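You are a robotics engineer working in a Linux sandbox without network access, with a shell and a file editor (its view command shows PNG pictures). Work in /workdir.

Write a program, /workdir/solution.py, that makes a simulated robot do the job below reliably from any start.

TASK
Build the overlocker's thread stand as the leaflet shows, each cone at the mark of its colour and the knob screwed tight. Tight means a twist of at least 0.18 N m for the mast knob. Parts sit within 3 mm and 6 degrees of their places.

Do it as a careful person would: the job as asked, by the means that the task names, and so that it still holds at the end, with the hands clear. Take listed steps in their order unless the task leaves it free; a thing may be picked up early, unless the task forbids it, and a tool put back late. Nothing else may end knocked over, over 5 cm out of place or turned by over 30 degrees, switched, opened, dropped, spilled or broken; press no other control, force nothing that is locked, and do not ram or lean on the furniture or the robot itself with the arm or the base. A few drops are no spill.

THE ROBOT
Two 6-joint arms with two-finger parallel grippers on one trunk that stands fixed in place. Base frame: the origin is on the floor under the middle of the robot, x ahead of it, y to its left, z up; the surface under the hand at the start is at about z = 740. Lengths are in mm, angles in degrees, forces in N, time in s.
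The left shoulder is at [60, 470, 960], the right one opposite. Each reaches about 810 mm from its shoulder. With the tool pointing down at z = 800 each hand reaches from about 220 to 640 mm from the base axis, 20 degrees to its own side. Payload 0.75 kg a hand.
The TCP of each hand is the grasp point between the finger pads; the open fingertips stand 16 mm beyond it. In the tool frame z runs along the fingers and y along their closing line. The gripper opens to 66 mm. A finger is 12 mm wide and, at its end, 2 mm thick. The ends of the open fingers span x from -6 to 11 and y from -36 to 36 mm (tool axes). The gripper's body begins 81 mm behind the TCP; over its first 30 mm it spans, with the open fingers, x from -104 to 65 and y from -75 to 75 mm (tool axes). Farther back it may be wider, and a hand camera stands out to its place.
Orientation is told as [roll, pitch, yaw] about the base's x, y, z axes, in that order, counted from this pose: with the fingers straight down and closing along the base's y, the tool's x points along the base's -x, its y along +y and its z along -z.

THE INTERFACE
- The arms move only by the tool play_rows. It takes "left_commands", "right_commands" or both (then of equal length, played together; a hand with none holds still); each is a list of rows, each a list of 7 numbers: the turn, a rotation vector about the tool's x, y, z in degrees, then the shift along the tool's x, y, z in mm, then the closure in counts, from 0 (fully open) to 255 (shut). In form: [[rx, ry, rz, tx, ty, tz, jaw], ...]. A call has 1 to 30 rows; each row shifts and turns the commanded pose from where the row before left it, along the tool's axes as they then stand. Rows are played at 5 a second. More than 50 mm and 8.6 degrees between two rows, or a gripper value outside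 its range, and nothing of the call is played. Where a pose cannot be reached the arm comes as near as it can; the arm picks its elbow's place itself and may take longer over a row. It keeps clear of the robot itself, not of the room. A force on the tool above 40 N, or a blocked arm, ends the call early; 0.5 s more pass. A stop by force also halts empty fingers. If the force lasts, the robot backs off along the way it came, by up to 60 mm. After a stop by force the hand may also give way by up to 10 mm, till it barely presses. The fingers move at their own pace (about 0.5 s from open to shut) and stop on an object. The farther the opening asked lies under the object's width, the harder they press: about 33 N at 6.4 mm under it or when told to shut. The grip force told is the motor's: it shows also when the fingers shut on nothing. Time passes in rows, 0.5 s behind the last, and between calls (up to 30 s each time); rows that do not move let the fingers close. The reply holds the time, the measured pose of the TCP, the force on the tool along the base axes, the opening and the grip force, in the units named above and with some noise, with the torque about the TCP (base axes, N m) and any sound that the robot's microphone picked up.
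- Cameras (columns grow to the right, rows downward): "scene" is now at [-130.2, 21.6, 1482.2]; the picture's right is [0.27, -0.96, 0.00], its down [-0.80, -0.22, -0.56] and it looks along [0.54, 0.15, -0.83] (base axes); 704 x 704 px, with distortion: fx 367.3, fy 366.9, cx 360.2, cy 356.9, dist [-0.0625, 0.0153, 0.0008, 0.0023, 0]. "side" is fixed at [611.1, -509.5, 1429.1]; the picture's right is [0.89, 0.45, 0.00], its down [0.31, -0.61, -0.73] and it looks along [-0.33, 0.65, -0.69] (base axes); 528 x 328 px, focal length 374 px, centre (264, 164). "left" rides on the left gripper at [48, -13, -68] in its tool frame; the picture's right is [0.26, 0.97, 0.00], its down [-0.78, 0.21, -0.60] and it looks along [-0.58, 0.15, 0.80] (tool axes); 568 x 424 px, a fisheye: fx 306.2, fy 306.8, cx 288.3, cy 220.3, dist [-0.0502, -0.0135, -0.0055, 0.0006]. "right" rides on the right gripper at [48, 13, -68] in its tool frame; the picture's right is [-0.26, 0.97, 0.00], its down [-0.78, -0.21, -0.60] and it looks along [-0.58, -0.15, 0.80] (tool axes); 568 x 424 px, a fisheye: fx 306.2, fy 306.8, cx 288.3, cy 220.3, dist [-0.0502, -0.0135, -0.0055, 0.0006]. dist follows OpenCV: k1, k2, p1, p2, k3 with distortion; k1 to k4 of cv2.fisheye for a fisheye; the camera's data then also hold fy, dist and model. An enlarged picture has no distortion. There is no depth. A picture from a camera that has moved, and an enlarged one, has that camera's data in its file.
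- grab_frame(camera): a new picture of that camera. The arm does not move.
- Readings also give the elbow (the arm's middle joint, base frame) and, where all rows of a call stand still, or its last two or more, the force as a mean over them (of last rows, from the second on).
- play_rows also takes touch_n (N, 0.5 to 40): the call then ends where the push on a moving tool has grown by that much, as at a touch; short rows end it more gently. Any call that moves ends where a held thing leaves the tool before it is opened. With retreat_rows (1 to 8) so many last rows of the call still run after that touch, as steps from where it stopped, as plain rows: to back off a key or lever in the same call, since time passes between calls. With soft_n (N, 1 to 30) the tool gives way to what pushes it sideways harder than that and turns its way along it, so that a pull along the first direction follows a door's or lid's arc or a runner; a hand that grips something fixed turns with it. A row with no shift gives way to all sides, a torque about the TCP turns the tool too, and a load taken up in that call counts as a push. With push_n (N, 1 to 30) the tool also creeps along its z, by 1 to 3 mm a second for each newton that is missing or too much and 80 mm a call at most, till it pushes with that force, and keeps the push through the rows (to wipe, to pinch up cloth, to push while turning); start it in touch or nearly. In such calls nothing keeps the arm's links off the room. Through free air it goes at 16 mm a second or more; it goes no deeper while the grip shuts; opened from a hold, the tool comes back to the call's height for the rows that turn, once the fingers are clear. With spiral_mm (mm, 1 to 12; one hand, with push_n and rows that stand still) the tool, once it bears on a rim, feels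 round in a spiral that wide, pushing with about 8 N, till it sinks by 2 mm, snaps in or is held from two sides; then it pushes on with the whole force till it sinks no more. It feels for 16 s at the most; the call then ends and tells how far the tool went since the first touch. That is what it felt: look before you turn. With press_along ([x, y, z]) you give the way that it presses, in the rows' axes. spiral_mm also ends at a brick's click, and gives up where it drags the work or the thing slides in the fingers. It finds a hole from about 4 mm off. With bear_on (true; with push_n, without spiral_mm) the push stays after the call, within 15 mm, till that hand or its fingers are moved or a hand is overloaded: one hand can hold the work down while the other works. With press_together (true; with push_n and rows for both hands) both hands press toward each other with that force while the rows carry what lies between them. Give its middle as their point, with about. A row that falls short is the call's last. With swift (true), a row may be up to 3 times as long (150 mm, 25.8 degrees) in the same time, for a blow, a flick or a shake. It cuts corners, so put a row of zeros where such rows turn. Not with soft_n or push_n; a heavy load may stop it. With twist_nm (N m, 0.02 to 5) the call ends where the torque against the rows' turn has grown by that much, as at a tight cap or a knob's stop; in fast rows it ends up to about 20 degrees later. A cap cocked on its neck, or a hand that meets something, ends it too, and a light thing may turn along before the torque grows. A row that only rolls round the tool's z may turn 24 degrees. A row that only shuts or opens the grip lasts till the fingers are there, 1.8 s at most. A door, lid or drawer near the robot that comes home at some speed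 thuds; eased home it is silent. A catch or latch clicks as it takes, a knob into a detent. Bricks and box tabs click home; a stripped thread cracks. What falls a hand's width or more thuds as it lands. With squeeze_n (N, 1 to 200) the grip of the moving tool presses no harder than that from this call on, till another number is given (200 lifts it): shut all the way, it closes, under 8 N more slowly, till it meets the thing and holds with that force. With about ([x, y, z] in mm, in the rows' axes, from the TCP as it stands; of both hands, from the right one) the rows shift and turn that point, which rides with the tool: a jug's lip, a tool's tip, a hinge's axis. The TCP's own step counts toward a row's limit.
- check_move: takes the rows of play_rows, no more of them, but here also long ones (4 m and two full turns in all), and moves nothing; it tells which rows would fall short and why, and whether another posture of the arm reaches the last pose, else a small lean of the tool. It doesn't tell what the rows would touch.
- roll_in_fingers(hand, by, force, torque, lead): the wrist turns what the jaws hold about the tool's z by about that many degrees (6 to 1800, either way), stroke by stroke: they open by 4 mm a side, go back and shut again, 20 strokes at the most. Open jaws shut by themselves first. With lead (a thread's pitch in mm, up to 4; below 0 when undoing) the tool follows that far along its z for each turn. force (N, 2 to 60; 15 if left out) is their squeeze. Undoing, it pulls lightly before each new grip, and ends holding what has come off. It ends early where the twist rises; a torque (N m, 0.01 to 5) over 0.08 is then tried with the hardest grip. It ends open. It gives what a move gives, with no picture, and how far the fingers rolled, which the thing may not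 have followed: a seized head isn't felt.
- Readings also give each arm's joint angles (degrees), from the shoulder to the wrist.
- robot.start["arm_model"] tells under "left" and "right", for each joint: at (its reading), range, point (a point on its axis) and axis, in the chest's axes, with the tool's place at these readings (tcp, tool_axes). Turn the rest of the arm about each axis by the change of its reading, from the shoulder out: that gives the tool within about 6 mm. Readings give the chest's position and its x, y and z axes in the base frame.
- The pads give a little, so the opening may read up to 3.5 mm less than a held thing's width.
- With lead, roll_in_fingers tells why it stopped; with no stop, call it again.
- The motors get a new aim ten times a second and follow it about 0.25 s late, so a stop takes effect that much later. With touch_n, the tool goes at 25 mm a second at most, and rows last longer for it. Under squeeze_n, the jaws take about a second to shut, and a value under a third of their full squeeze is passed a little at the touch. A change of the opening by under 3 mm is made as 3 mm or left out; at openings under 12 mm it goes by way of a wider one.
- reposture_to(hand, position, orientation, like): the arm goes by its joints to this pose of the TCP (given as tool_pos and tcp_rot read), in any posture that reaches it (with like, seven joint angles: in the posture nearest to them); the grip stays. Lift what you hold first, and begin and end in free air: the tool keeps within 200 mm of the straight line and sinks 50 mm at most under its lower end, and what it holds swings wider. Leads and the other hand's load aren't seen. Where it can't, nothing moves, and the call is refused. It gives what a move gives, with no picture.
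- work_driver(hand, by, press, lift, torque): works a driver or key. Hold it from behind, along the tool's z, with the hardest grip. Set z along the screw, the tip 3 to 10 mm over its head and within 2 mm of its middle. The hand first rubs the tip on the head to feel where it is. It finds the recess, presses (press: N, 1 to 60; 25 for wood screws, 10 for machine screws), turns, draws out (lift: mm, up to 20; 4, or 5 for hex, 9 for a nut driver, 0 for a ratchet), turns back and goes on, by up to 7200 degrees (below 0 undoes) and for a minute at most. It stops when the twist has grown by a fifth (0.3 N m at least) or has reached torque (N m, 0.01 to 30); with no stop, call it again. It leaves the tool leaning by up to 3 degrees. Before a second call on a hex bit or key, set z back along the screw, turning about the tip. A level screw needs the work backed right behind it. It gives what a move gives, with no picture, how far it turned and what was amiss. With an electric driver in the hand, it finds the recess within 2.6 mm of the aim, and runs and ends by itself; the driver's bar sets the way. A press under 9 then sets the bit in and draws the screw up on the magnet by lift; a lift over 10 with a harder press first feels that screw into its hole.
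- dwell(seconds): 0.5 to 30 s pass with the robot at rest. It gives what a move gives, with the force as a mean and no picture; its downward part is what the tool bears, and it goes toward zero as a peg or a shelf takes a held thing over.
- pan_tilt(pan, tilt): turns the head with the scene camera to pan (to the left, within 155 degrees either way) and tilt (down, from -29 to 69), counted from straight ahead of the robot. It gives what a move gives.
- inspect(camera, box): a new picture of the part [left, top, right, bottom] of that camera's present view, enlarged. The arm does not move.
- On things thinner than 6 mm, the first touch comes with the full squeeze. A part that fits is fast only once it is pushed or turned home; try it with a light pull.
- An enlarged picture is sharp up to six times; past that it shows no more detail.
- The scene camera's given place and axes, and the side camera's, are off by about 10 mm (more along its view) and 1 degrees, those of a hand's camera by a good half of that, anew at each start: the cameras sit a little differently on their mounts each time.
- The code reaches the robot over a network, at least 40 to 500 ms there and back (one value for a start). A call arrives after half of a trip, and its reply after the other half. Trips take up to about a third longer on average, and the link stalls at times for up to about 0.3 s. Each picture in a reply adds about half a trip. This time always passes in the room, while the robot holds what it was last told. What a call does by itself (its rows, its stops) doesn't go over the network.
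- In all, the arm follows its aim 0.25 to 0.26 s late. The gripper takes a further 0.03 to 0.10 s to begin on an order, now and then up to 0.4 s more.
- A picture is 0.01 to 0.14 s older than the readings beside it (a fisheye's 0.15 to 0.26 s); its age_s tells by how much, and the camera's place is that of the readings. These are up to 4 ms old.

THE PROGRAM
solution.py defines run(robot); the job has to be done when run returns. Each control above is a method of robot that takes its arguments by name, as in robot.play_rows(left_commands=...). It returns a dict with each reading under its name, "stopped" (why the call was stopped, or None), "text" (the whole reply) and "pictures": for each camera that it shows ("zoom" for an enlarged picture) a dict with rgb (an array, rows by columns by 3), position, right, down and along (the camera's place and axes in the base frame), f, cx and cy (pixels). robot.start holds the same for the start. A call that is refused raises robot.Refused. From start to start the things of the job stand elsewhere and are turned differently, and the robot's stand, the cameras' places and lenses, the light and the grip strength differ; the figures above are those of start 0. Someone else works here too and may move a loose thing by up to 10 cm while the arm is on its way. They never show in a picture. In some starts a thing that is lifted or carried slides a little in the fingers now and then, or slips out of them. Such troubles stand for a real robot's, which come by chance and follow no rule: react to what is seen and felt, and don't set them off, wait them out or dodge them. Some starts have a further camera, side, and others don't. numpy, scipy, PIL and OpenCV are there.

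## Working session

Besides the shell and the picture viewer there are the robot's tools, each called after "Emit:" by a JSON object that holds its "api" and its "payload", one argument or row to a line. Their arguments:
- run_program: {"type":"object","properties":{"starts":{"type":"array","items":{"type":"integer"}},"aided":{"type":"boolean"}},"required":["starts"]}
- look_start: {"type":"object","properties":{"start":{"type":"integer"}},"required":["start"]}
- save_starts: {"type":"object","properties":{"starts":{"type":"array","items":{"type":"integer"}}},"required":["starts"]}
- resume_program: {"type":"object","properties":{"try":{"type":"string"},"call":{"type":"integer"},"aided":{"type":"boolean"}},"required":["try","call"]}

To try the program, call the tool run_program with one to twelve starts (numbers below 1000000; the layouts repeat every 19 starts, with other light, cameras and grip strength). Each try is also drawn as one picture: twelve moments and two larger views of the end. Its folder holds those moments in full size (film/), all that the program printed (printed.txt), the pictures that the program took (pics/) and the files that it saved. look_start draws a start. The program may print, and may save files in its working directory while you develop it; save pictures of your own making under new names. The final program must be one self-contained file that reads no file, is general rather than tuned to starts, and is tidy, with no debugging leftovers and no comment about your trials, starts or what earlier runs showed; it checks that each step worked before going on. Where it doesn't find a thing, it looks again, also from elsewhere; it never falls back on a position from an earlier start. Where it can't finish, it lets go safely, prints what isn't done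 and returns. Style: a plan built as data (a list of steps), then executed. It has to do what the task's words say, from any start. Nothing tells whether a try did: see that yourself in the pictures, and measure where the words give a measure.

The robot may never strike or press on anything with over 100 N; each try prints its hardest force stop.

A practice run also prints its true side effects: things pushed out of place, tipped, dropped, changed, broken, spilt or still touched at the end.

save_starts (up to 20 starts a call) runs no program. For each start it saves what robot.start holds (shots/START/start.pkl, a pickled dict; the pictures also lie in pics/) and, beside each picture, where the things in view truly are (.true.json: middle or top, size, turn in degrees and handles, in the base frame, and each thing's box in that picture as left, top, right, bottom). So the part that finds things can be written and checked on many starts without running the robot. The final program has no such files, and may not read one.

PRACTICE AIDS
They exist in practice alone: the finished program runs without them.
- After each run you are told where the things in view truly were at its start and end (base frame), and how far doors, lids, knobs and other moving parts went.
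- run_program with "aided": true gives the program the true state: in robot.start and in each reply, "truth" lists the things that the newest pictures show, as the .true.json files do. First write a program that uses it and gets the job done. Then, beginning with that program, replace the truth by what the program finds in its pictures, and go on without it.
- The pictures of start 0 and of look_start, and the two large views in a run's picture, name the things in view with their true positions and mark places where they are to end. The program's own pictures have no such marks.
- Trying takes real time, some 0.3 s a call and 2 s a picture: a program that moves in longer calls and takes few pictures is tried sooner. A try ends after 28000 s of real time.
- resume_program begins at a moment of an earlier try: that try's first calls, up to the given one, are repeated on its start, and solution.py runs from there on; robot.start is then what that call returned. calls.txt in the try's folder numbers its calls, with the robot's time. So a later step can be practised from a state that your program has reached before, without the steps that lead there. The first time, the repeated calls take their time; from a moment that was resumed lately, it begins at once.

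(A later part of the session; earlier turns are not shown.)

```bash
cd /workdir; python3 -c "
import json,pickle,glob
for s in range(19):
    d=pickle.load(open(f'shots/{s}/start.pkl','rb'))
    T={}
    for f in glob.glob(f'shots/{s}/pics/*.true.json'):
        for t in json.load(open(f))['things']:
            T[(t['name'],tuple(t['centre']))]=t
    print('=== start',s,list(d['pictures']),d['left_tool_pos'],d['right_tool_pos'],d['head pan, tilt'],d['chest position'],d['chest axes'][0],d['pictures']['scene']['position'],d['arm_model']['left']['point'][1])
    for k in sorted(T):
        t=T[k]; print('  ',t['name'],t['centre'],t['size'],t['yaw'],t['tilt'],t['foot_top_z'])
"
```

```text
=== start 0 ['scene', 'right', 'left', 'side'] [359.9, 213.3, 1063.2] [272.8, -98.5, 1073.4] [15.7, 55.8] [-0.0, -0.1, 960.2] [1.0, -0.0002, 0.0] [-130.2   21.6 1482.2] [60.0, 470.0, 0.0]
   blue overlock cone [347.0, 445.0, 801.0] [57.0, 57.0, 105.0] -90.0 0 [749.0, 854.0]
   centring insert [217.0, -10.0, 769.0] [43.0, 43.0, 40.0] -90.0 0 [749.0, 789.0]
   centring insert [280.0, -139.0, 769.0] [43.0, 43.0, 40.0] -130.0 0 [749.0, 789.0]
   centring insert [292.0, -10.0, 769.0] [43.0, 43.0, 40.0] -90.0 0 [749.0, 789.0]
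   centring insert [414.0, -202.0, 765.0] [43.0, 43.0, 40.0] -104.0 16 [739.0, 791.0]
   foam pad [375.0, -120.0, 753.0] [54.0, 54.0, 9.0] -90.0 0 [749.0, 758.0]
   foam pad [375.0, -30.0, 753.0] [54.0, 54.0, 9.0] -90.0 0 [749.0, 758.0]
   foam pad [462.0, -30.0, 753.0] [54.0, 54.0, 9.0] -90.0 0 [749.0, 758.0]
   foam pad [483.0, -140.0, 753.0] [54.0, 54.0, 9.0] 6.0 0 [749.0, 758.0]
   green overlock cone [355.0, 675.0, 764.0] [57.0, 57.0, 105.0] 173.0 96 [723.0, 805.0]
   mast knob [309.0, 374.0, 759.0] [30.0, 30.0, 20.0] 54.0 0 [749.0, 769.0]
   red overlock cone [446.0, 583.0, 801.0] [57.0, 57.0, 105.0] 79.0 0 [749.0, 854.0]
   square mast [302.0, 204.0, 765.0] [12.0, 12.0, 213.0] 177.0 90 [759.0, 771.0]
   thread guide bar [230.0, 205.0, 765.0] [270.0, 20.0, 12.0] -90.0 0 [759.0, 771.0]
   thread stand base [407.0, 205.0, 791.0] [324.0, 94.0, 84.0] -90.0 0 [749.0, 833.0]
   yellow overlock cone [442.0, 445.0, 801.0] [57.0, 57.0, 105.0] -90.0 0 [749.0, 854.0]
=== start 1 ['scene', 'right', 'left', 'side'] [347.8, 65.8, 1007.4] [369.2, -195.1, 1010.7] [10.0, 49.7] [-0.2, -0.2, 960.0] [1.0, 0.0, 0.0] [-121.3   15.2 1491.1] [60.0, 470.0, 0.0]
   blue overlock cone [397.0, 395.0, 801.0] [57.0, 57.0, 105.0] -90.0 0 [749.0, 854.0]
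   centring insert [267.0, -145.0, 769.0] [43.0, 43.0, 40.0] -90.0 0 [749.0, 789.0]
   centring insert [326.0, 3.0, 769.0] [43.0, 43.0, 40.0] -5.0 0 [749.0, 789.0]
   centring insert [346.0, -224.0, 769.0] [43.0, 43.0, 40.0] 86.0 0 [749.0, 789.0]
   centring insert [354.0, -115.0, 769.0] [43.0, 43.0, 40.0] 148.0 0 [749.0, 789.0]
   foam pad [432.0, -245.0, 751.0] [54.0, 54.0, 9.0] -92.0 14 [740.0, 762.0]
   foam pad [433.0, -163.0, 753.0] [54.0, 54.0, 9.0] -123.0 0 [749.0, 758.0]
   foam pad [512.0, -80.0, 753.0] [54.0, 54.0, 9.0] -90.0 0 [749.0, 758.0]
   foam pad [567.0, -160.0, 750.0] [54.0, 54.0, 9.0] -37.0 13 [738.0, 763.0]
   green overlock cone [323.0, 471.0, 801.0] [57.0, 57.0, 105.0] -77.0 0 [749.0, 854.0]
   mast knob [297.0, 375.0, 759.0] [30.0, 30.0, 20.0] -90.0 0 [749.0, 769.0]
   red overlock cone [526.0, 505.0, 801.0] [57.0, 57.0, 105.0] -173.0 0 [749.0, 854.0]
   square mast [352.0, 154.0, 765.0] [12.0, 12.0, 213.0] 178.0 90 [759.0, 771.0]
   thread guide bar [280.0, 155.0, 765.0] [270.0, 20.0, 12.0] -90.0 0 [759.0, 771.0]
   thread stand board [392.0, 155.0, 749.0] [780.0, 320.0, 19.0] -90.0 0 [740.0, 759.0]
   yellow overlock cone [472.0, 395.0, 801.0] [57.0, 57.0, 105.0] 177.0 0 [749.0, 854.0]
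=== start 2 ['scene', 'right', 'left', 'side'] [264.2, 120.7, 1093.8] [317.4, -156.9, 1065.2] [20.8, 53.0] [0.0, 0.1, 959.8] [1.0, -0.0002, 0.0] [-129.3   29.6 1486. ] [60.0, 470.0, 0.0]
   blue overlock cone [287.0, 492.0, 801.0] [57.0, 57.0, 105.0] 126.0 0 [749.0, 854.0]
   centring insert [217.0, -95.0, 769.0] [43.0, 43.0, 40.0] -90.0 0 [749.0, 789.0]
   centring insert [253.0, 1.0, 769.0] [43.0, 43.0, 40.0] -64.0 0 [749.0, 789.0]
   centring insert [332.0, -106.0, 769.0] [43.0, 43.0, 40.0] 33.0 0 [749.0, 789.0]
   centring insert [352.0, -198.0, 766.0] [43.0, 43.0, 40.0] -39.0 18 [737.0, 794.0]
   foam pad [375.0, -30.0, 753.0] [54.0, 54.0, 9.0] -90.0 0 [749.0, 758.0]
   foam pad [422.0, -104.0, 753.0] [54.0, 54.0, 9.0] 13.0 0 [749.0, 758.0]
   foam pad [432.0, -199.0, 750.0] [54.0, 54.0, 9.0] 14.0 13 [739.0, 762.0]
   foam pad [462.0, -30.0, 753.0] [54.0, 54.0, 9.0] -90.0 0 [749.0, 758.0]
   green overlock cone [276.0, 676.0, 763.0] [57.0, 57.0, 105.0] -12.0 96 [718.0, 809.0]
   mast knob [247.0, 425.0, 759.0] [30.0, 30.0, 20.0] -90.0 0 [749.0, 769.0]
   red overlock cone [393.0, 551.0, 801.0] [57.0, 57.0, 105.0] 37.0 0 [749.0, 854.0]
   square mast [302.0, 204.0, 765.0] [12.0, 12.0, 213.0] 177.0 90 [759.0, 771.0]
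   thread guide bar [230.0, 205.0, 765.0] [270.0, 20.0, 12.0] -90.0 0 [759.0, 771.0]
   thread stand board [342.0, 205.0, 749.0] [780.0, 320.0, 19.0] -90.0 0 [740.0, 759.0]
   yellow overlock cone [486.0, 490.0, 801.0] [57.0, 57.0, 105.0] 179.0 0 [749.0, 854.0]
=== start 3 ['scene', 'right', 'left', 'side'] [396.6, 331.0, 1041.8] [352.7, -24.8, 961.5] [23.1, 51.2] [0.0, 0.1, 959.9] [1.0, 0.0, 0.0] [-128.4   33.4 1488.8] [60.0, 470.0, 0.0]
   blue overlock cone [347.0, 545.0, 801.0] [57.0, 57.0, 105.0] -90.0 0 [749.0, 854.0]
   centring insert [217.0, 5.0, 769.0] [43.0, 43.0, 40.0] -90.0 0 [749.0, 789.0]
   centring insert [217.0, 90.0, 769.0] [43.0, 43.0, 40.0] -90.0 0 [749.0, 789.0]
   centring insert [286.0, -36.0, 769.0] [43.0, 43.0, 40.0] 91.0 0 [749.0, 789.0]
   centring insert [324.0, 161.0, 769.0] [43.0, 43.0, 40.0] 88.0 0 [749.0, 789.0]
   foam pad [363.0, -59.0, 753.0] [54.0, 54.0, 9.0] -134.0 0 [749.0, 758.0]
   foam pad [375.0, 70.0, 753.0] [54.0, 54.0, 9.0] -90.0 0 [749.0, 758.0]
   foam pad [455.0, -65.0, 753.0] [54.0, 54.0, 9.0] 83.0 0 [749.0, 758.0]
   foam pad [462.0, 70.0, 753.0] [54.0, 54.0, 9.0] -90.0 0 [749.0, 758.0]
   green overlock cone [347.0, 640.0, 801.0] [57.0, 57.0, 105.0] -90.0 0 [749.0, 854.0]
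   mast knob [319.0, 452.0, 759.0] [30.0, 30.0, 20.0] -42.0 0 [749.0, 769.0]
   red overlock cone [554.0, 764.0, 763.0] [57.0, 57.0, 105.0] -33.0 96 [718.0, 809.0]
   square mast [302.0, 304.0, 765.0] [12.0, 12.0, 213.0] 176.0 90 [759.0, 771.0]
   thread guide bar [230.0, 305.0, 765.0] [270.0, 20.0, 12.0] -90.0 0 [759.0, 771.0]
   thread stand base [407.0, 305.0, 791.0] [324.0, 94.0, 84.0] -90.0 0 [749.0, 833.0]
   yellow overlock cone [428.0, 552.0, 801.0] [57.0, 57.0, 105.0] -157.0 0 [749.0, 854.0]
=== start 4 ['scene', 'right', 'left', 'side'] [337.6, 108.0, 1028.0] [378.8, -269.0, 997.0] [10.9, 46.3] [0.2, -0.1, 960.0] [1.0, -0.0002, 0.0] [-117.9   17.2 1496.3] [60.0, 470.0, 0.0]
   blue overlock cone [417.0, 405.0, 801.0] [57.0, 57.0, 105.0] 82.0 0 [749.0, 854.0]
   centring insert [267.0, -60.0, 769.0] [43.0, 43.0, 40.0] -90.0 0 [749.0, 789.0]
   centring insert [330.0, -82.0, 769.0] [43.0, 43.0, 40.0] -162.0 0 [749.0, 789.0]
   centring insert [334.0, -192.0, 769.0] [43.0, 43.0, 40.0] -153.0 0 [749.0, 789.0]
   centring insert [410.0, -86.0, 769.0] [43.0, 43.0, 40.0] -97.0 0 [749.0, 789.0]
   foam pad [425.0, -170.0, 753.0] [54.0, 54.0, 9.0] -90.0 0 [749.0, 758.0]
   foam pad [454.0, -244.0, 751.0] [54.0, 54.0, 9.0] -75.0 15 [738.0, 764.0]
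   foam pad [509.0, -72.0, 753.0] [54.0, 54.0, 9.0] -146.0 0 [749.0, 758.0]
   foam pad [561.0, -193.0, 751.0] [54.0, 54.0, 9.0] -5.0 15 [739.0, 763.0]
   green overlock cone [356.0, 482.0, 801.0] [57.0, 57.0, 105.0] -175.0 0 [749.0, 854.0]
   mast knob [333.0, 302.0, 759.0] [30.0, 30.0, 20.0] -72.0 0 [749.0, 769.0]
   red overlock cone [506.0, 508.0, 801.0] [57.0, 57.0, 105.0] -163.0 0 [749.0, 854.0]
   square mast [352.0, 154.0, 765.0] [12.0, 12.0, 213.0] 178.0 90 [759.0, 771.0]
   thread guide bar [280.0, 155.0, 765.0] [270.0, 20.0, 12.0] -90.0 0 [759.0, 771.0]
   thread stand board [392.0, 155.0, 749.0] [780.0, 320.0, 19.0] -90.0 0 [740.0, 759.0]
   yellow overlock cone [492.0, 395.0, 801.0] [57.0, 57.0, 105.0] -90.0 0 [749.0, 854.0]
=== start 5 ['scene', 'right', 'left', 'side'] [380.3, 174.3, 989.2] [328.5, -132.6, 1024.1] [19.7, 48.1] [-0.1, -0.2, 959.9] [1.0, -0.0002, 0.0] [-123.4   29.9 1493.5] [60.0, 470.0, 0.0]
   blue overlock cone [347.0, 445.0, 801.0] [57.0, 57.0, 105.0] -90.0 0 [749.0, 854.0]
   centring insert [217.0, -10.0, 769.0] [43.0, 43.0, 40.0] -90.0 0 [749.0, 789.0]
   centring insert [250.0, -97.0, 769.0] [43.0, 43.0, 40.0] -168.0 0 [749.0, 789.0]
   centring insert [283.0, -31.0, 769.0] [43.0, 43.0, 40.0] 104.0 0 [749.0, 789.0]
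   centring insert [287.0, -200.0, 765.0] [43.0, 43.0, 40.0] -38.0 17 [737.0, 793.0]
   foam pad [367.0, -48.0, 753.0] [54.0, 54.0, 9.0] 54.0 0 [749.0, 758.0]
   foam pad [368.0, -180.0, 753.0] [54.0, 54.0, 9.0] 76.0 0 [749.0, 758.0]
   foam pad [462.0, -30.0, 753.0] [54.0, 54.0, 9.0] -90.0 0 [749.0, 758.0]
   foam pad [463.0, -180.0, 753.0] [54.0, 54.0, 9.0] -15.0 0 [749.0, 758.0]
   green overlock cone [361.0, 563.0, 801.0] [57.0, 57.0, 105.0] 163.0 0 [749.0, 854.0]
   mast knob [285.0, 470.0, 759.0] [30.0, 30.0, 20.0] -12.0 0 [749.0, 769.0]
   red overlock cone [473.0, 545.0, 801.0] [57.0, 57.0, 105.0] -15.0 0 [749.0, 854.0]
   square mast [302.0, 204.0, 765.0] [12.0, 12.0, 213.0] 178.0 90 [759.0, 771.0]
   thread guide bar [230.0, 205.0, 765.0] [270.0, 20.0, 12.0] -90.0 0 [759.0, 771.0]
   thread stand base [407.0, 205.0, 791.0] [324.0, 94.0, 84.0] -90.0 0 [749.0, 833.0]
   yellow overlock cone [457.0, 416.0, 801.0] [57.0, 57.0, 105.0] 76.0 0 [749.0, 854.0]
=== start 6 ['scene', 'right', 'left', 'side'] [340.3, 325.6, 1028.2] [353.2, -13.2, 962.8] [26.4, 56.1] [0.1, 0.1, 959.8] [1.0, -0.0002, 0.0] [-135.9   35.3 1481.7] [60.0, 470.0, 0.0]
   blue overlock cone [367.0, 591.0, 801.0] [57.0, 57.0, 105.0] 79.0 0 [749.0, 854.0]
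   centring insert [217.0, 5.0, 769.0] [43.0, 43.0, 40.0] -90.0 0 [749.0, 789.0]
   centring insert [303.0, -64.0, 769.0] [43.0, 43.0, 40.0] 56.0 0 [749.0, 789.0]
   centring insert [304.0, 141.0, 769.0] [43.0, 43.0, 40.0] 14.0 0 [749.0, 789.0]
   centring insert [306.0, 40.0, 769.0] [43.0, 43.0, 40.0] 177.0 0 [749.0, 789.0]
   foam pad [375.0, 70.0, 753.0] [54.0, 54.0, 9.0] -90.0 0 [749.0, 758.0]
   foam pad [409.0, -28.0, 753.0] [54.0, 54.0, 9.0] -157.0 0 [749.0, 758.0]
   foam pad [462.0, 70.0, 753.0] [54.0, 54.0, 9.0] -90.0 0 [749.0, 758.0]
   foam pad [510.0, -22.0, 751.0] [54.0, 54.0, 9.0] -136.0 16 [737.0, 766.0]
   green overlock cone [400.0, 684.0, 801.0] [57.0, 57.0, 105.0] 148.0 0 [749.0, 854.0]
   mast knob [279.0, 476.0, 759.0] [30.0, 30.0, 20.0] 51.0 0 [749.0, 769.0]
   red overlock cone [593.0, 655.0, 764.0] [57.0, 57.0, 105.0] 108.0 96 [718.0, 810.0]
   square mast [302.0, 304.0, 765.0] [12.0, 12.0, 213.0] 177.0 90 [759.0, 771.0]
   thread guide bar [230.0, 305.0, 765.0] [270.0, 20.0, 12.0] -90.0 0 [759.0, 771.0]
   thread stand base [407.0, 305.0, 791.0] [324.0, 94.0, 84.0] -90.0 0 [749.0, 833.0]
   yellow overlock cone [442.0, 545.0, 801.0] [57.0, 57.0, 105.0] -90.0 0 [749.0, 854.0]
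=== start 7 ['scene', 'right', 'left', 'side'] [405.8, 102.0, 963.0] [315.8, -160.6, 1092.1] [14.8, 53.8] [-0.0, -0.2, 960.1] [1.0, 0.0, 0.0] [-127.5   21.  1485. ] [60.0, 470.0, 0.0]
   blue overlock cone [283.0, 361.0, 801.0] [57.0, 57.0, 105.0] -151.0 0 [749.0, 854.0]
   centring insert [278.0, -25.0, 769.0] [43.0, 43.0, 40.0] 170.0 0 [749.0, 789.0]
   centring insert [294.0, -234.0, 769.0] [43.0, 43.0, 40.0] 124.0 0 [749.0, 789.0]
   centring insert [305.0, -128.0, 769.0] [43.0, 43.0, 40.0] 119.0 0 [749.0, 789.0]
   centring insert [375.0, -252.0, 765.0] [43.0, 43.0, 40.0] -36.0 15 [738.0, 792.0]
   foam pad [375.0, -170.0, 753.0] [54.0, 54.0, 9.0] -90.0 0 [749.0, 758.0]
   foam pad [375.0, -80.0, 753.0] [54.0, 54.0, 9.0] -90.0 0 [749.0, 758.0]
   foam pad [458.0, -65.0, 753.0] [54.0, 54.0, 9.0] 19.0 0 [749.0, 758.0]
   foam pad [508.0, -193.0, 752.0] [54.0, 54.0, 9.0] 40.0 17 [737.0, 767.0]
   green overlock cone [291.0, 529.0, 801.0] [57.0, 57.0, 105.0] 91.0 0 [749.0, 854.0]
   mast knob [258.0, 458.0, 759.0] [30.0, 30.0, 20.0] 30.0 0 [749.0, 769.0]
   red overlock cone [465.0, 527.0, 801.0] [57.0, 57.0, 105.0] 170.0 0 [749.0, 854.0]
   square mast [302.0, 154.0, 765.0] [12.0, 12.0, 213.0] 178.0 90 [759.0, 771.0]
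   thread guide bar [230.0, 155.0, 765.0] [270.0, 20.0, 12.0] -90.0 0 [759.0, 771.0]
   thread stand base [407.0, 155.0, 791.0] [324.0, 94.0, 84.0] -90.0 0 [749.0, 833.0]
   yellow overlock cone [384.0, 390.0, 801.0] [57.0, 57.0, 105.0] 115.0 0 [749.0, 854.0]
=== start 8 ['scene', 'right', 'left', 'side'] [318.9, 154.5, 1026.9] [375.6, -184.2, 1011.1] [21.7, 53.9] [-0.2, 0.0, 959.9] [1.0, -0.0002, 0.0] [-130.7   30.4 1484.7] [60.0, 470.0, 0.0]
   blue overlock cone [390.0, 548.0, 801.0] [57.0, 57.0, 105.0] 67.0 0 [749.0, 854.0]
   centring insert [308.0, 24.0, 769.0] [43.0, 43.0, 40.0] -46.0 0 [749.0, 789.0]
   centring insert [318.0, -70.0, 769.0] [43.0, 43.0, 40.0] 119.0 0 [749.0, 789.0]
   centring insert [358.0, 105.0, 769.0] [43.0, 43.0, 40.0] 119.0 0 [749.0, 789.0]
   centring insert [492.0, 28.0, 769.0] [43.0, 43.0, 40.0] -105.0 0 [749.0, 789.0]
   foam pad [307.0, -148.0, 751.0] [54.0, 54.0, 9.0] -81.0 13 [739.0, 762.0]
   foam pad [406.0, -114.0, 753.0] [54.0, 54.0, 9.0] 171.0 0 [749.0, 758.0]
   foam pad [425.0, -39.0, 753.0] [54.0, 54.0, 9.0] 180.0 0 [749.0, 758.0]
   foam pad [509.0, -137.0, 753.0] [54.0, 54.0, 9.0] 138.0 20 [736.0, 771.0]
   green overlock cone [337.0, 638.0, 801.0] [57.0, 57.0, 105.0] 168.0 0 [749.0, 854.0]
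   mast knob [310.0, 503.0, 759.0] [30.0, 30.0, 20.0] -57.0 0 [749.0, 769.0]
   red overlock cone [573.0, 732.0, 763.0] [57.0, 57.0, 105.0] -15.0 96 [718.0, 809.0]
   square mast [352.0, 254.0, 765.0] [12.0, 12.0, 213.0] 176.0 90 [759.0, 771.0]
   thread guide bar [280.0, 255.0, 765.0] [270.0, 20.0, 12.0] -90.0 0 [759.0, 771.0]
   thread stand board [392.0, 255.0, 749.0] [780.0, 320.0, 19.0] -90.0 0 [740.0, 759.0]
   yellow overlock cone [476.0, 466.0, 801.0] [57.0, 57.0, 105.0] 75.0 0 [749.0, 854.0]
=== start 9 ['scene', 'right', 'left', 'side'] [343.9, 86.5, 1020.6] [400.0, -226.2, 987.8] [7.5, 45.5] [-0.0, -0.0, 960.1] [1.0, 0.0, 0.0] [-116.4   12.  1497.5] [60.0, 470.0, 0.0]
   blue overlock cone [443.0, 462.0, 801.0] [57.0, 57.0, 105.0] 104.0 0 [749.0, 854.0]
   centring insert [317.0, -60.0, 769.0] [43.0, 43.0, 40.0] -90.0 0 [749.0, 789.0]
   centring insert [376.0, -154.0, 769.0] [43.0, 43.0, 40.0] -170.0 0 [749.0, 789.0]
   centring insert [386.0, -223.0, 769.0] [43.0, 43.0, 40.0] -84.0 0 [749.0, 789.0]
   centring insert [492.0, -254.0, 765.0] [43.0, 43.0, 40.0] 104.0 15 [739.0, 791.0]
   foam pad [392.0, -13.0, 753.0] [54.0, 54.0, 9.0] -67.0 0 [749.0, 758.0]
   foam pad [475.0, -80.0, 753.0] [54.0, 54.0, 9.0] -90.0 0 [749.0, 758.0]
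   foam pad [507.0, -155.0, 753.0] [54.0, 54.0, 9.0] 100.0 0 [749.0, 758.0]
   foam pad [580.0, -249.0, 750.0] [54.0, 54.0, 9.0] -12.0 13 [739.0, 762.0]
   green overlock cone [510.0, 637.0, 763.0] [57.0, 57.0, 105.0] -8.0 96 [723.0, 804.0]
   mast knob [395.0, 332.0, 759.0] [30.0, 30.0, 20.0] 139.0 0 [749.0, 769.0]
   red overlock cone [591.0, 498.0, 801.0] [57.0, 57.0, 105.0] 19.0 0 [749.0, 854.0]
   square mast [402.0, 154.0, 765.0] [12.0, 12.0, 213.0] 177.0 90 [759.0, 771.0]
   thread guide bar [330.0, 155.0, 765.0] [270.0, 20.0, 12.0] -90.0 0 [759.0, 771.0]
   thread stand board [442.0, 155.0, 749.0] [780.0, 320.0, 19.0] -90.0 0 [740.0, 759.0]
   yellow overlock cone [542.0, 395.0, 801.0] [57.0, 57.0, 105.0] -90.0 0 [749.0, 854.0]
=== start 10 ['scene', 'right', 'left', 'side'] [288.9, 23.4, 1051.8] [345.4, -235.9, 1086.5] [10.6, 53.5] [-0.1, 0.0, 960.0] [1.0, -0.0002, 0.0] [-125.7   15.2 1485.4] [60.0, 470.0, 0.0]
   blue overlock cone [357.0, 365.0, 801.0] [57.0, 57.0, 105.0] 87.0 0 [749.0, 854.0]
   centring insert [217.0, -195.0, 769.0] [43.0, 43.0, 40.0] -90.0 0 [749.0, 789.0]
   centring insert [252.0, -90.0, 769.0] [43.0, 43.0, 40.0] -90.0 0 [749.0, 789.0]
   centring insert [285.0, -263.0, 769.0] [43.0, 43.0, 40.0] -35.0 0 [749.0, 789.0]
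   centring insert [292.0, -195.0, 769.0] [43.0, 43.0, 40.0] -90.0 0 [749.0, 789.0]
   foam pad [387.0, -125.0, 753.0] [54.0, 54.0, 9.0] 175.0 0 [749.0, 758.0]
   foam pad [407.0, -206.0, 753.0] [54.0, 54.0, 9.0] 20.0 0 [749.0, 758.0]
   foam pad [505.0, -271.0, 753.0] [54.0, 54.0, 9.0] 86.0 18 [739.0, 766.0]
   foam pad [505.0, -193.0, 753.0] [54.0, 54.0, 9.0] 80.0 18 [738.0, 767.0]
   green overlock cone [392.0, 452.0, 801.0] [57.0, 57.0, 105.0] -150.0 0 [749.0, 854.0]
   mast knob [302.0, 246.0, 759.0] [30.0, 30.0, 20.0] 179.0 0 [749.0, 769.0]
   red overlock cone [588.0, 466.0, 764.0] [57.0, 57.0, 105.0] -29.0 96 [728.0, 800.0]
   square mast [302.0, 104.0, 765.0] [12.0, 12.0, 213.0] 176.0 90 [759.0, 771.0]
   thread guide bar [230.0, 105.0, 765.0] [270.0, 20.0, 12.0] -90.0 0 [759.0, 771.0]
   thread stand board [342.0, 105.0, 749.0] [780.0, 320.0, 19.0] -90.0 0 [740.0, 759.0]
   yellow overlock cone [479.0, 334.0, 801.0] [57.0, 57.0, 105.0] 1.0 0 [749.0, 854.0]
=== start 11 ['scene', 'right', 'left', 'side'] [355.1, 221.0, 1008.6] [346.5, -71.9, 1016.8] [25.6, 55.1] [0.1, -0.1, 959.8] [1.0, 0.0, 0.0] [-134.3   34.8 1483.1] [60.0, 470.0, 0.0]
   blue overlock cone [278.0, 588.0, 801.0] [57.0, 57.0, 105.0] 174.0 0 [749.0, 854.0]
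   centring insert [217.0, 5.0, 769.0] [43.0, 43.0, 40.0] -90.0 0 [749.0, 789.0]
   centring insert [217.0, 90.0, 769.0] [43.0, 43.0, 40.0] -90.0 0 [749.0, 789.0]
   centring insert [299.0, 138.0, 769.0] [43.0, 43.0, 40.0] 162.0 0 [749.0, 789.0]
   centring insert [390.0, -6.0, 769.0] [43.0, 43.0, 40.0] 61.0 0 [749.0, 789.0]
   foam pad [303.0, 11.0, 753.0] [54.0, 54.0, 9.0] 152.0 0 [749.0, 758.0]
   foam pad [360.0, -83.0, 753.0] [54.0, 54.0, 9.0] 70.0 0 [749.0, 758.0]
   foam pad [467.0, -88.0, 753.0] [54.0, 54.0, 9.0] 117.0 18 [737.0, 768.0]
   foam pad [473.0, 42.0, 753.0] [54.0, 54.0, 9.0] 28.0 0 [749.0, 758.0]
   green overlock cone [295.0, 683.0, 801.0] [57.0, 57.0, 105.0] -71.0 0 [749.0, 854.0]
   mast knob [260.0, 478.0, 759.0] [30.0, 30.0, 20.0] -39.0 0 [749.0, 769.0]
   red overlock cone [391.0, 618.0, 801.0] [57.0, 57.0, 105.0] 71.0 0 [749.0, 854.0]
   square mast [302.0, 304.0, 765.0] [12.0, 12.0, 213.0] 178.0 90 [759.0, 771.0]
   thread guide bar [230.0, 305.0, 765.0] [270.0, 20.0, 12.0] -90.0 0 [759.0, 771.0]
   thread stand base [407.0, 305.0, 791.0] [324.0, 94.0, 84.0] -90.0 0 [749.0, 833.0]
   yellow overlock cone [372.0, 514.0, 801.0] [57.0, 57.0, 105.0] -94.0 0 [749.0, 854.0]
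=== start 12 ['scene', 'right', 'left', 'side'] [309.0, 173.1, 1062.8] [337.9, -106.1, 1019.6] [15.8, 49.3] [0.1, 0.0, 960.0] [1.0, 0.0, 0.0] [-122.8   23.9 1491.6] [60.0, 470.0, 0.0]
   blue overlock cone [307.0, 456.0, 801.0] [57.0, 57.0, 105.0] -92.0 0 [749.0, 854.0]
   centring insert [275.0, 12.0, 769.0] [43.0, 43.0, 40.0] -11.0 0 [749.0, 789.0]
   centring insert [292.0, -172.0, 769.0] [43.0, 43.0, 40.0] 165.0 0 [749.0, 789.0]
   centring insert [295.0, -87.0, 769.0] [43.0, 43.0, 40.0] 148.0 0 [749.0, 789.0]
   centring insert [374.0, -202.0, 765.0] [43.0, 43.0, 40.0] 98.0 16 [739.0, 791.0]
   foam pad [375.0, -120.0, 753.0] [54.0, 54.0, 9.0] -90.0 0 [749.0, 758.0]
   foam pad [375.0, -30.0, 753.0] [54.0, 54.0, 9.0] -90.0 0 [749.0, 758.0]
   foam pad [494.0, -59.0, 753.0] [54.0, 54.0, 9.0] -75.0 0 [749.0, 758.0]
   foam pad [514.0, -151.0, 751.0] [54.0, 54.0, 9.0] -179.0 14 [740.0, 762.0]
   green overlock cone [325.0, 677.0, 763.0] [57.0, 57.0, 105.0] 30.0 96 [723.0, 804.0]
   mast knob [241.0, 450.0, 759.0] [30.0, 30.0, 20.0] 96.0 0 [749.0, 769.0]
   red overlock cone [468.0, 686.0, 763.0] [57.0, 57.0, 105.0] -170.0 96 [723.0, 804.0]
   square mast [302.0, 204.0, 765.0] [12.0, 12.0, 213.0] 175.0 90 [759.0, 771.0]
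   thread guide bar [230.0, 205.0, 765.0] [270.0, 20.0, 12.0] -90.0 0 [759.0, 771.0]
   thread stand base [407.0, 205.0, 791.0] [324.0, 94.0, 84.0] -90.0 0 [749.0, 833.0]
   yellow overlock cone [496.0, 509.0, 801.0] [57.0, 57.0, 105.0] 75.0 0 [749.0, 854.0]
=== start 13 ['scene', 'right', 'left', 'side'] [343.1, 239.1, 1030.9] [348.9, -56.7, 962.3] [24.4, 57.0] [0.1, 0.1, 960.2] [1.0, 0.0, 0.0] [-135.7   32.3 1480.5] [60.0, 470.0, 0.0]
   blue overlock cone [397.0, 545.0, 801.0] [57.0, 57.0, 105.0] -90.0 0 [749.0, 854.0]
   centring insert [267.0, 5.0, 769.0] [43.0, 43.0, 40.0] -90.0 0 [749.0, 789.0]
   centring insert [267.0, 90.0, 769.0] [43.0, 43.0, 40.0] -90.0 0 [749.0, 789.0]
   centring insert [311.0, -77.0, 769.0] [43.0, 43.0, 40.0] 135.0 0 [749.0, 789.0]
   centring insert [342.0, 5.0, 769.0] [43.0, 43.0, 40.0] -90.0 0 [749.0, 789.0]
   foam pad [425.0, 70.0, 753.0] [54.0, 54.0, 9.0] -90.0 0 [749.0, 758.0]
   foam pad [430.0, -86.0, 753.0] [54.0, 54.0, 9.0] 94.0 20 [739.0, 767.0]
   foam pad [539.0, -52.0, 753.0] [54.0, 54.0, 9.0] 149.0 0 [749.0, 758.0]
   foam pad [560.0, 42.0, 751.0] [54.0, 54.0, 9.0] -55.0 15 [737.0, 766.0]
   green overlock cone [375.0, 777.0, 763.0] [57.0, 57.0, 105.0] -160.0 96 [723.0, 804.0]
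   mast knob [306.0, 506.0, 759.0] [30.0, 30.0, 20.0] 30.0 0 [749.0, 769.0]
   red overlock cone [472.0, 644.0, 801.0] [57.0, 57.0, 105.0] 164.0 0 [749.0, 854.0]
   square mast [352.0, 304.0, 765.0] [12.0, 12.0, 213.0] 176.0 90 [759.0, 771.0]
   thread guide bar [280.0, 305.0, 765.0] [270.0, 20.0, 12.0] -90.0 0 [759.0, 771.0]
   thread stand board [392.0, 305.0, 749.0] [780.0, 320.0, 19.0] -90.0 0 [740.0, 759.0]
   yellow overlock cone [495.0, 520.0, 801.0] [57.0, 57.0, 105.0] 98.0 0 [749.0, 854.0]
=== start 14 ['scene', 'right', 'left', 'side'] [283.8, 60.7, 1058.7] [367.4, -200.0, 1012.4] [9.4, 63.0] [-0.1, 0.0, 959.9] [1.0, -0.0002, 0.0] [-138.    11.4 1472.6] [60.0, 470.0, 0.0]
   blue overlock cone [381.0, 390.0, 801.0] [57.0, 57.0, 105.0] 24.0 0 [749.0, 854.0]
   centring insert [267.0, -145.0, 769.0] [43.0, 43.0, 40.0] -90.0 0 [749.0, 789.0]
   centring insert [312.0, -252.0, 765.0] [43.0, 43.0, 40.0] -7.0 16 [739.0, 791.0]
   centring insert [325.0, -144.0, 769.0] [43.0, 43.0, 40.0] 8.0 0 [749.0, 789.0]
   centring insert [342.0, -60.0, 769.0] [43.0, 43.0, 40.0] -90.0 0 [749.0, 789.0]
   foam pad [405.0, -216.0, 753.0] [54.0, 54.0, 9.0] -153.0 0 [749.0, 758.0]
   foam pad [425.0, -80.0, 753.0] [54.0, 54.0, 9.0] -90.0 0 [749.0, 758.0]
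   foam pad [556.0, -189.0, 752.0] [54.0, 54.0, 9.0] 103.0 18 [738.0, 767.0]
   foam pad [566.0, -111.0, 750.0] [54.0, 54.0, 9.0] -89.0 13 [740.0, 761.0]
   green overlock cone [368.0, 523.0, 801.0] [57.0, 57.0, 105.0] 17.0 0 [749.0, 854.0]
   mast knob [310.0, 329.0, 759.0] [30.0, 30.0, 20.0] 17.0 0 [749.0, 769.0]
   red overlock cone [513.0, 639.0, 763.0] [57.0, 57.0, 105.0] 171.0 96 [723.0, 804.0]
   square mast [352.0, 154.0, 765.0] [12.0, 12.0, 213.0] 176.0 90 [759.0, 771.0]
   thread guide bar [280.0, 155.0, 765.0] [270.0, 20.0, 12.0] -90.0 0 [759.0, 771.0]
   thread stand board [392.0, 155.0, 749.0] [780.0, 320.0, 19.0] -90.0 0 [740.0, 759.0]
   yellow overlock cone [508.0, 374.0, 801.0] [57.0, 57.0, 105.0] -141.0 0 [749.0, 854.0]
=== start 15 ['scene', 'right', 'left', 'side'] [314.7, 163.7, 1061.0] [325.6, -138.2, 1026.0] [12.0, 51.3] [0.0, 0.1, 959.9] [1.0, -0.0002, 0.0] [-123.6   17.8 1488.7] [60.0, 470.0, 0.0]
   blue overlock cone [320.0, 457.0, 801.0] [57.0, 57.0, 105.0] -110.0 0 [749.0, 854.0]
   centring insert [217.0, -10.0, 769.0] [43.0, 43.0, 40.0] -90.0 0 [749.0, 789.0]
   centring insert [272.0, -94.0, 769.0] [43.0, 43.0, 40.0] -46.0 0 [749.0, 789.0]
   centring insert [290.0, -25.0, 769.0] [43.0, 43.0, 40.0] -11.0 0 [749.0, 789.0]
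   centring insert [291.0, -172.0, 769.0] [43.0, 43.0, 40.0] 20.0 0 [749.0, 789.0]
   foam pad [294.0, 52.0, 753.0] [54.0, 54.0, 9.0] 14.0 0 [749.0, 758.0]
   foam pad [435.0, -16.0, 753.0] [54.0, 54.0, 9.0] 105.0 0 [749.0, 758.0]
   foam pad [464.0, -193.0, 751.0] [54.0, 54.0, 9.0] -168.0 16 [738.0, 765.0]
   foam pad [477.0, -107.0, 753.0] [54.0, 54.0, 9.0] -164.0 0 [749.0, 758.0]
   green overlock cone [389.0, 580.0, 801.0] [57.0, 57.0, 105.0] -34.0 0 [749.0, 854.0]
   mast knob [285.0, 344.0, 759.0] [30.0, 30.0, 20.0] 4.0 0 [749.0, 769.0]
   red overlock cone [493.0, 527.0, 801.0] [57.0, 57.0, 105.0] 57.0 0 [749.0, 854.0]
   square mast [302.0, 204.0, 765.0] [12.0, 12.0, 213.0] 178.0 90 [759.0, 771.0]
   thread guide bar [230.0, 205.0, 765.0] [270.0, 20.0, 12.0] -90.0 0 [759.0, 771.0]
   thread stand base [407.0, 205.0, 791.0] [324.0, 94.0, 84.0] -90.0 0 [749.0, 833.0]
   yellow overlock cone [460.0, 416.0, 801.0] [57.0, 57.0, 105.0] -164.0 0 [749.0, 854.0]
=== start 16 ['scene', 'right', 'left', 'side'] [314.0, 164.2, 1080.9] [383.4, -165.8, 964.3] [15.8, 50.1] [-0.0, 0.0, 960.2] [1.0, -0.0002, 0.0] [-123.7   23.6 1490.4] [60.0, 470.0, 0.0]
   blue overlock cone [347.0, 445.0, 801.0] [57.0, 57.0, 105.0] -90.0 0 [749.0, 854.0]
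   centring insert [217.0, -95.0, 769.0] [43.0, 43.0, 40.0] -90.0 0 [749.0, 789.0]
   centring insert [217.0, -10.0, 769.0] [43.0, 43.0, 40.0] -90.0 0 [749.0, 789.0]
   centring insert [298.0, -159.0, 769.0] [43.0, 43.0, 40.0] 40.0 0 [749.0, 789.0]
   centring insert [395.0, -201.0, 765.0] [43.0, 43.0, 40.0] -164.0 17 [738.0, 792.0]
   foam pad [293.0, 11.0, 753.0] [54.0, 54.0, 9.0] -125.0 0 [749.0, 758.0]
   foam pad [353.0, -71.0, 753.0] [54.0, 54.0, 9.0] -173.0 0 [749.0, 758.0]
   foam pad [450.0, -27.0, 753.0] [54.0, 54.0, 9.0] 89.0 0 [749.0, 758.0]
   foam pad [506.0, -108.0, 752.0] [54.0, 54.0, 9.0] 18.0 18 [738.0, 767.0]
   green overlock cone [266.0, 494.0, 801.0] [57.0, 57.0, 105.0] -174.0 0 [749.0, 854.0]
   mast knob [247.0, 425.0, 759.0] [30.0, 30.0, 20.0] -90.0 0 [749.0, 769.0]
   red overlock cone [379.0, 548.0, 801.0] [57.0, 57.0, 105.0] -16.0 0 [749.0, 854.0]
   square mast [302.0, 204.0, 765.0] [12.0, 12.0, 213.0] 177.0 90 [759.0, 771.0]
   thread guide bar [230.0, 205.0, 765.0] [270.0, 20.0, 12.0] -90.0 0 [759.0, 771.0]
   thread stand base [407.0, 205.0, 791.0] [324.0, 94.0, 84.0] -90.0 0 [749.0, 833.0]
   yellow overlock cone [464.0, 415.0, 801.0] [57.0, 57.0, 105.0] -13.0 0 [749.0, 854.0]
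=== start 17 ['scene', 'right', 'left', 'side'] [338.9, 245.1, 1026.1] [351.2, -38.7, 998.7] [26.0, 59.6] [0.2, -0.1, 960.2] [1.0, -0.0002, 0.0] [-139.8   32.8 1477. ] [60.0, 470.0, 0.0]
   blue overlock cone [397.0, 545.0, 801.0] [57.0, 57.0, 105.0] -90.0 0 [749.0, 854.0]
   centring insert [267.0, 5.0, 769.0] [43.0, 43.0, 40.0] -90.0 0 [749.0, 789.0]
   centring insert [322.0, 131.0, 769.0] [43.0, 43.0, 40.0] -80.0 0 [749.0, 789.0]
   centring insert [345.0, -23.0, 769.0] [43.0, 43.0, 40.0] 95.0 0 [749.0, 789.0]
   centring insert [347.0, -102.0, 765.0] [43.0, 43.0, 40.0] -7.0 16 [739.0, 791.0]
   foam pad [418.0, 87.0, 753.0] [54.0, 54.0, 9.0] -6.0 0 [749.0, 758.0]
   foam pad [475.0, -91.0, 752.0] [54.0, 54.0, 9.0] 133.0 17 [737.0, 767.0]
   foam pad [512.0, 70.0, 753.0] [54.0, 54.0, 9.0] -90.0 0 [749.0, 758.0]
   foam pad [568.0, -35.0, 750.0] [54.0, 54.0, 9.0] 170.0 12 [739.0, 761.0]
   green overlock cone [400.0, 672.0, 801.0] [57.0, 57.0, 105.0] -4.0 0 [749.0, 854.0]
   mast knob [312.0, 599.0, 759.0] [30.0, 30.0, 20.0] 160.0 0 [749.0, 769.0]
   red overlock cone [492.0, 640.0, 801.0] [57.0, 57.0, 105.0] -90.0 0 [749.0, 854.0]
   square mast [352.0, 304.0, 765.0] [12.0, 12.0, 213.0] 178.0 90 [759.0, 771.0]
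   thread guide bar [280.0, 305.0, 765.0] [270.0, 20.0, 12.0] -90.0 0 [759.0, 771.0]
   thread stand board [392.0, 305.0, 749.0] [780.0, 320.0, 19.0] -90.0 0 [740.0, 759.0]
   yellow overlock cone [481.0, 543.0, 801.0] [57.0, 57.0, 105.0] 109.0 0 [749.0, 854.0]
=== start 18 ['scene', 'right', 'left', 'side'] [349.2, 230.1, 1052.2] [347.1, -67.4, 963.0] [19.9, 63.6] [-0.0, -0.1, 960.0] [1.0, -0.0002, 0.0] [-142.    23.6 1472. ] [60.0, 470.0, 0.0]
   blue overlock cone [344.0, 513.0, 801.0] [57.0, 57.0, 105.0] 95.0 0 [749.0, 854.0]
   centring insert [217.0, -45.0, 769.0] [43.0, 43.0, 40.0] -90.0 0 [749.0, 789.0]
   centring insert [217.0, 40.0, 769.0] [43.0, 43.0, 40.0] -90.0 0 [749.0, 789.0]
   centring insert [292.0, -45.0, 769.0] [43.0, 43.0, 40.0] -90.0 0 [749.0, 789.0]
   centring insert [292.0, 40.0, 769.0] [43.0, 43.0, 40.0] -90.0 0 [749.0, 789.0]
   foam pad [320.0, -122.0, 753.0] [54.0, 54.0, 9.0] -47.0 0 [749.0, 758.0]
   foam pad [364.0, 12.0, 753.0] [54.0, 54.0, 9.0] 147.0 0 [749.0, 758.0]
   foam pad [439.0, -118.0, 753.0] [54.0, 54.0, 9.0] -42.0 0 [749.0, 758.0]
   foam pad [483.0, 0.0, 753.0] [54.0, 54.0, 9.0] -176.0 0 [749.0, 758.0]
   green overlock cone [271.0, 614.0, 801.0] [57.0, 57.0, 105.0] 60.0 0 [749.0, 854.0]
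   mast knob [247.0, 475.0, 759.0] [30.0, 30.0, 20.0] -90.0 0 [749.0, 769.0]
   red overlock cone [476.0, 596.0, 801.0] [57.0, 57.0, 105.0] 169.0 0 [749.0, 854.0]
   square mast [302.0, 254.0, 765.0] [12.0, 12.0, 213.0] 178.0 90 [759.0, 771.0]
   thread guide bar [230.0, 255.0, 765.0] [270.0, 20.0, 12.0] -90.0 0 [759.0, 771.0]
   thread stand base [407.0, 255.0, 791.0] [324.0, 94.0, 84.0] -90.0 0 [749.0, 833.0]
   yellow overlock cone [441.0, 462.0, 801.0] [57.0, 57.0, 105.0] -95.0 0 [749.0, 854.0]
```

```bash
mkdir -p /workdir/dev; cd /workdir; cat > dev/explore1.py <<'EOF'
import numpy as np, time, os, sys
from scipy.spatial.transform import Rotation as Rot
from PIL import Image
R0=np.diag([-1.,1.,-1.])
def Rof(rpy): return Rot.from_euler('xyz',rpy,degrees=True).as_matrix()@R0
def run(robot):
    print(os.getcwd(), os.listdir('.'), sys.path[:3])
    print([m for m in dir(robot) if not m.startswith('_')])
    s=robot.start
    def rows(side,r,dp):
        R=Rof(r[side+'_tcp_rot']); n=12
        return [[0,0,0,*(R.T@np.array(dp)/n),0]]*n
    r=robot.play_rows(left_commands=rows('left',s,[0,350,50]),right_commands=rows('right',s,[0,-250,50]))
    print(r['text']); print(r.keys(), r['pictures'].keys())
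    r=robot.pan_tilt(pan=15,tilt=45)
    print(r['text']); print(r['pictures'].keys())
    r=robot.grab_frame(camera='scene')
    print(r['text'])
    r=robot.inspect(camera='scene',box=[270,230,460,380])
    print(r['text']); print({k:(v if k!='rgb' else v.shape) for k,v in r['pictures']['zoom'].items()})
    r=robot.inspect(camera='scene',box=[270,230,370,310])
    r=robot.inspect(camera='scene',box=[360,230,460,310])
    r=robot.inspect(camera='scene',box=[270,290,370,380])
    r=robot.inspect(camera='scene',box=[360,290,460,380])
    r=robot.inspect(camera='scene',box=[260,360,420,490])
    r=robot.inspect(camera='scene',box=[400,380,540,510])
    r=robot.inspect(camera='scene',box=[140,310,300,440])
    print(r['text']); print({k:(v if k!='rgb' else v.shape) for k,v in r['pictures']['zoom'].items()})
EOF
cp dev/explore1.py solution.py
```

```text
(no output)
```

Emit:
{"api": "run_program", "payload": {
  "starts": [0],
  "aided": true
}}

```text
start 0: the program ran to its end; ended at 6 s after 11 calls; force stops 0; side effects: none; picture: runs/002_start0/film.png
truly, at the start (base frame, mm): foam pad middle [462.0, -30.0, 753.0], turned -90.0 degrees; centring insert middle [292.0, -10.0, 769.0], turned -90.0 degrees; yellow overlock cone middle [442.0, 445.0, 801.0], turned -90.0 degrees; foam pad middle [483.0, -140.0, 753.0], turned 6.0 degrees; centring insert middle [414.0, -202.0, 765.0], turned -104.0 degrees; green overlock cone middle [355.0, 675.0, 764.0], turned 173.0 degrees; foam pad middle [375.0, -30.0, 753.0], turned -90.0 degrees; centring insert middle [217.0, -10.0, 769.0], turned -90.0 degrees; red overlock cone middle [446.0, 583.0, 801.0], turned 79.0 degrees; foam pad middle [375.0, -120.0, 753.0], turned -90.0 degrees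; centring insert middle [280.0, -139.0, 769.0], turned -130.0 degrees; blue overlock cone middle [347.0, 445.0, 801.0], turned -90.0 degrees; square mast middle [302.0, 204.0, 765.0], turned 177.0 degrees; thread guide bar middle [230.0, 205.0, 765.0], turned -90.0 degrees; mast knob middle [309.0, 374.0, 759.0], turned 54.0 degrees; thread stand base middle [407.0, 205.0, 791.0], turned -90.0 degrees
truly, at the end (base frame, mm): foam pad middle [462.0, -30.0, 753.0], turned -90.0 degrees; centring insert middle [292.0, -10.0, 769.0], turned -90.0 degrees; yellow overlock cone middle [442.0, 445.0, 801.0], turned -90.0 degrees; foam pad middle [483.0, -140.0, 753.0], turned 6.0 degrees; centring insert middle [414.0, -202.0, 765.0], turned -104.0 degrees; green overlock cone middle [355.0, 675.0, 764.0], turned 173.0 degrees; foam pad middle [375.0, -30.0, 753.0], turned -90.0 degrees; centring insert middle [217.0, -10.0, 769.0], turned -90.0 degrees; red overlock cone middle [446.0, 583.0, 801.0], turned 79.0 degrees; foam pad middle [375.0, -120.0, 753.0], turned -90.0 degrees; centring insert middle [280.0, -139.0, 769.0], turned -130.0 degrees; blue overlock cone middle [347.0, 445.0, 801.0], turned -90.0 degrees; square mast middle [302.0, 204.0, 765.0], turned 177.0 degrees; thread guide bar middle [230.0, 205.0, 765.0], turned -90.0 degrees; mast knob middle [309.0, 374.0, 759.0], turned 54.0 degrees
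force: 0.1
left_joint angles: [-17.7, -8.4, 0.0, 89.7, 0.4, 99.1, -17.7]
left_elbow: [74.1, 475.1, 1264.9]
right_tool_pos: [275.9, -346.9, 1121.8]
right_tcp_rot: [0.1, 0.5, 0.0]
right_force: [8.8, 6.2, 5.7]
right_ft_torque: [0.13, -0.4, -0.08]
right_gripper_width: 65.9
right_finger_force: 0.0
right_joint angles: [29.4, -19.5, 0.0, 98.2, 0.3, 101.7, 29.4]
right_elbow: [22.0, -492.1, 1263.0]
left joints allow a turn about the tool's z of: [150.0, -190.0]
right joints allow a turn about the tool's z of: [140.0, -200.0]
chest position: [-0.0, -0.1, 960.2]
chest axes: [[1.0, 0.0, 0.0], [0.0, 1.0, 0.0], [0.0, 0.0, 1.0]]
head pan, tilt: [15.7, 55.8]
dict_keys(['stopped', 'text', 'time', 'left_tool_pos', 'left_tcp_rot', 'left_force', 'left_ft_torque', 'left_gripper_width', 'left_finger_force', 'left_joint angles', 'left_elbow', 'right_tool_pos', 'right_tcp_rot', 'right_force', 'right_ft_torque', 'right_gripper_width', 'right_finger_force', 'right_joint angles', 'right_elbow', "left joints allow a turn about the tool's z of", "right joints allow a turn about the tool's z of", 'chest position', 'chest axes', 'head pan, tilt', 'truth', 'pictures']) dict_keys([])
time: 4.3
left_tool_pos: [356.0, 564.4, 1111.5]
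left_tcp_rot: [-0.5, 0.2, 0.0]
left_force: [-9.2, -4.6, -8.1]
left_ft_torque: [0.23, -0.34, 0.06]
left_gripper_width: 65.9
left_finger_force: 0.1
left_joint angles: [-17.9, -8.3, 0.0, 89.5, 0.4, 99.2, -17.9]
left_elbow: [75.0, 474.9, 1265.0]
right_tool_pos: [276.3, -347.8, 1121.6]
right_tcp_rot: [0.0, 0.5, 0.0]
right_force: [7.4, 5.7, 5.1]
right_ft_torque: [0.11, -0.39, -0.07]
right_gripper_width: 65.9
right_finger_force: 0.1
right_joint angles: [29.2, -19.6, 0.0, 98.3, 0.3, 101.8, 29.3]
right_elbow: [21.0, -492.0, 1263.1]
chest position: [-0.0, -0.1, 960.2]
chest axes: [[1.0, 0.0, 0.0], [0.0, 1.0, 0.0], [0.0, 0.0, 1.0]]
head pan, tilt: [15.1, 45.0]
dict_keys([])
taken
3.66 times; it has an f, cx and cy of its own
{'position': array([-118.2,   24. , 1498.4]), 'right': array([ 0.2598, -0.9657,  0.    ]), 'down': array([-0.6826, -0.1837, -0.7073]), 'along': array([ 0.683 ,  0.1838, -0.7069]), 'f': 1345.1, 'cx': 335.0, 'cy': 545.3, 'age_s': 0.05, 'rgb': (704, 704, 3)}
4.23 times; it has an f, cx and cy of its own
{'position': array([-118.2,   24. , 1498.4]), 'right': array([ 0.2598, -0.9657,  0.    ]), 'down': array([-0.6826, -0.1837, -0.7073]), 'along': array([ 0.683 ,  0.1838, -0.7069]), 'f': 1554.8, 'cx': 959.4, 'cy': 273.6, 'age_s': 0.03, 'rgb': (704, 704, 3)}
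```

```bash
cd /workdir; ls -R runs/002_start0; head -5 runs/002_start0/printed.txt; cat runs/002_start0/calls.txt
```

```text
runs/002_start0:
calls.txt
film
film.png
pics
printed.txt
solution.py

runs/002_start0/film:
00_0s.png
01_0s.png
02_0s.png
03_4s.png
04_4s.png
05_4s.png
06_4s.png
07_4s.png
08_4s.png
09_6s.png
10_6s.png
11_6s.png

runs/002_start0/pics:
000_left.json
000_left.png
000_right.json
000_right.png
000_scene.json
000_scene.png
000_side.json
000_side.png
003_scene.json
003_scene.png
004_zoom.json
004_zoom.png
005_zoom.json
005_zoom.png
006_zoom.json
006_zoom.png
007_zoom.json
007_zoom.png
008_zoom.json
008_zoom.png
009_zoom.json
009_zoom.png
010_zoom.json
010_zoom.png
011_zoom.json
011_zoom.png
['Refused', 'start']
time: 3.0
left_tool_pos: [355.9, 562.9, 1111.1]
left_tcp_rot: [-0.5, 0.3, -0.1]
1 3.0 s play_rows
2 4.3 s pan_tilt
3 4.5 s grab_frame
4 4.7 s inspect
5 4.9 s inspect
6 5.1 s inspect
7 5.4 s inspect
8 5.6 s inspect
9 5.8 s inspect
10 6.1 s inspect
11 6.3 s inspect
```

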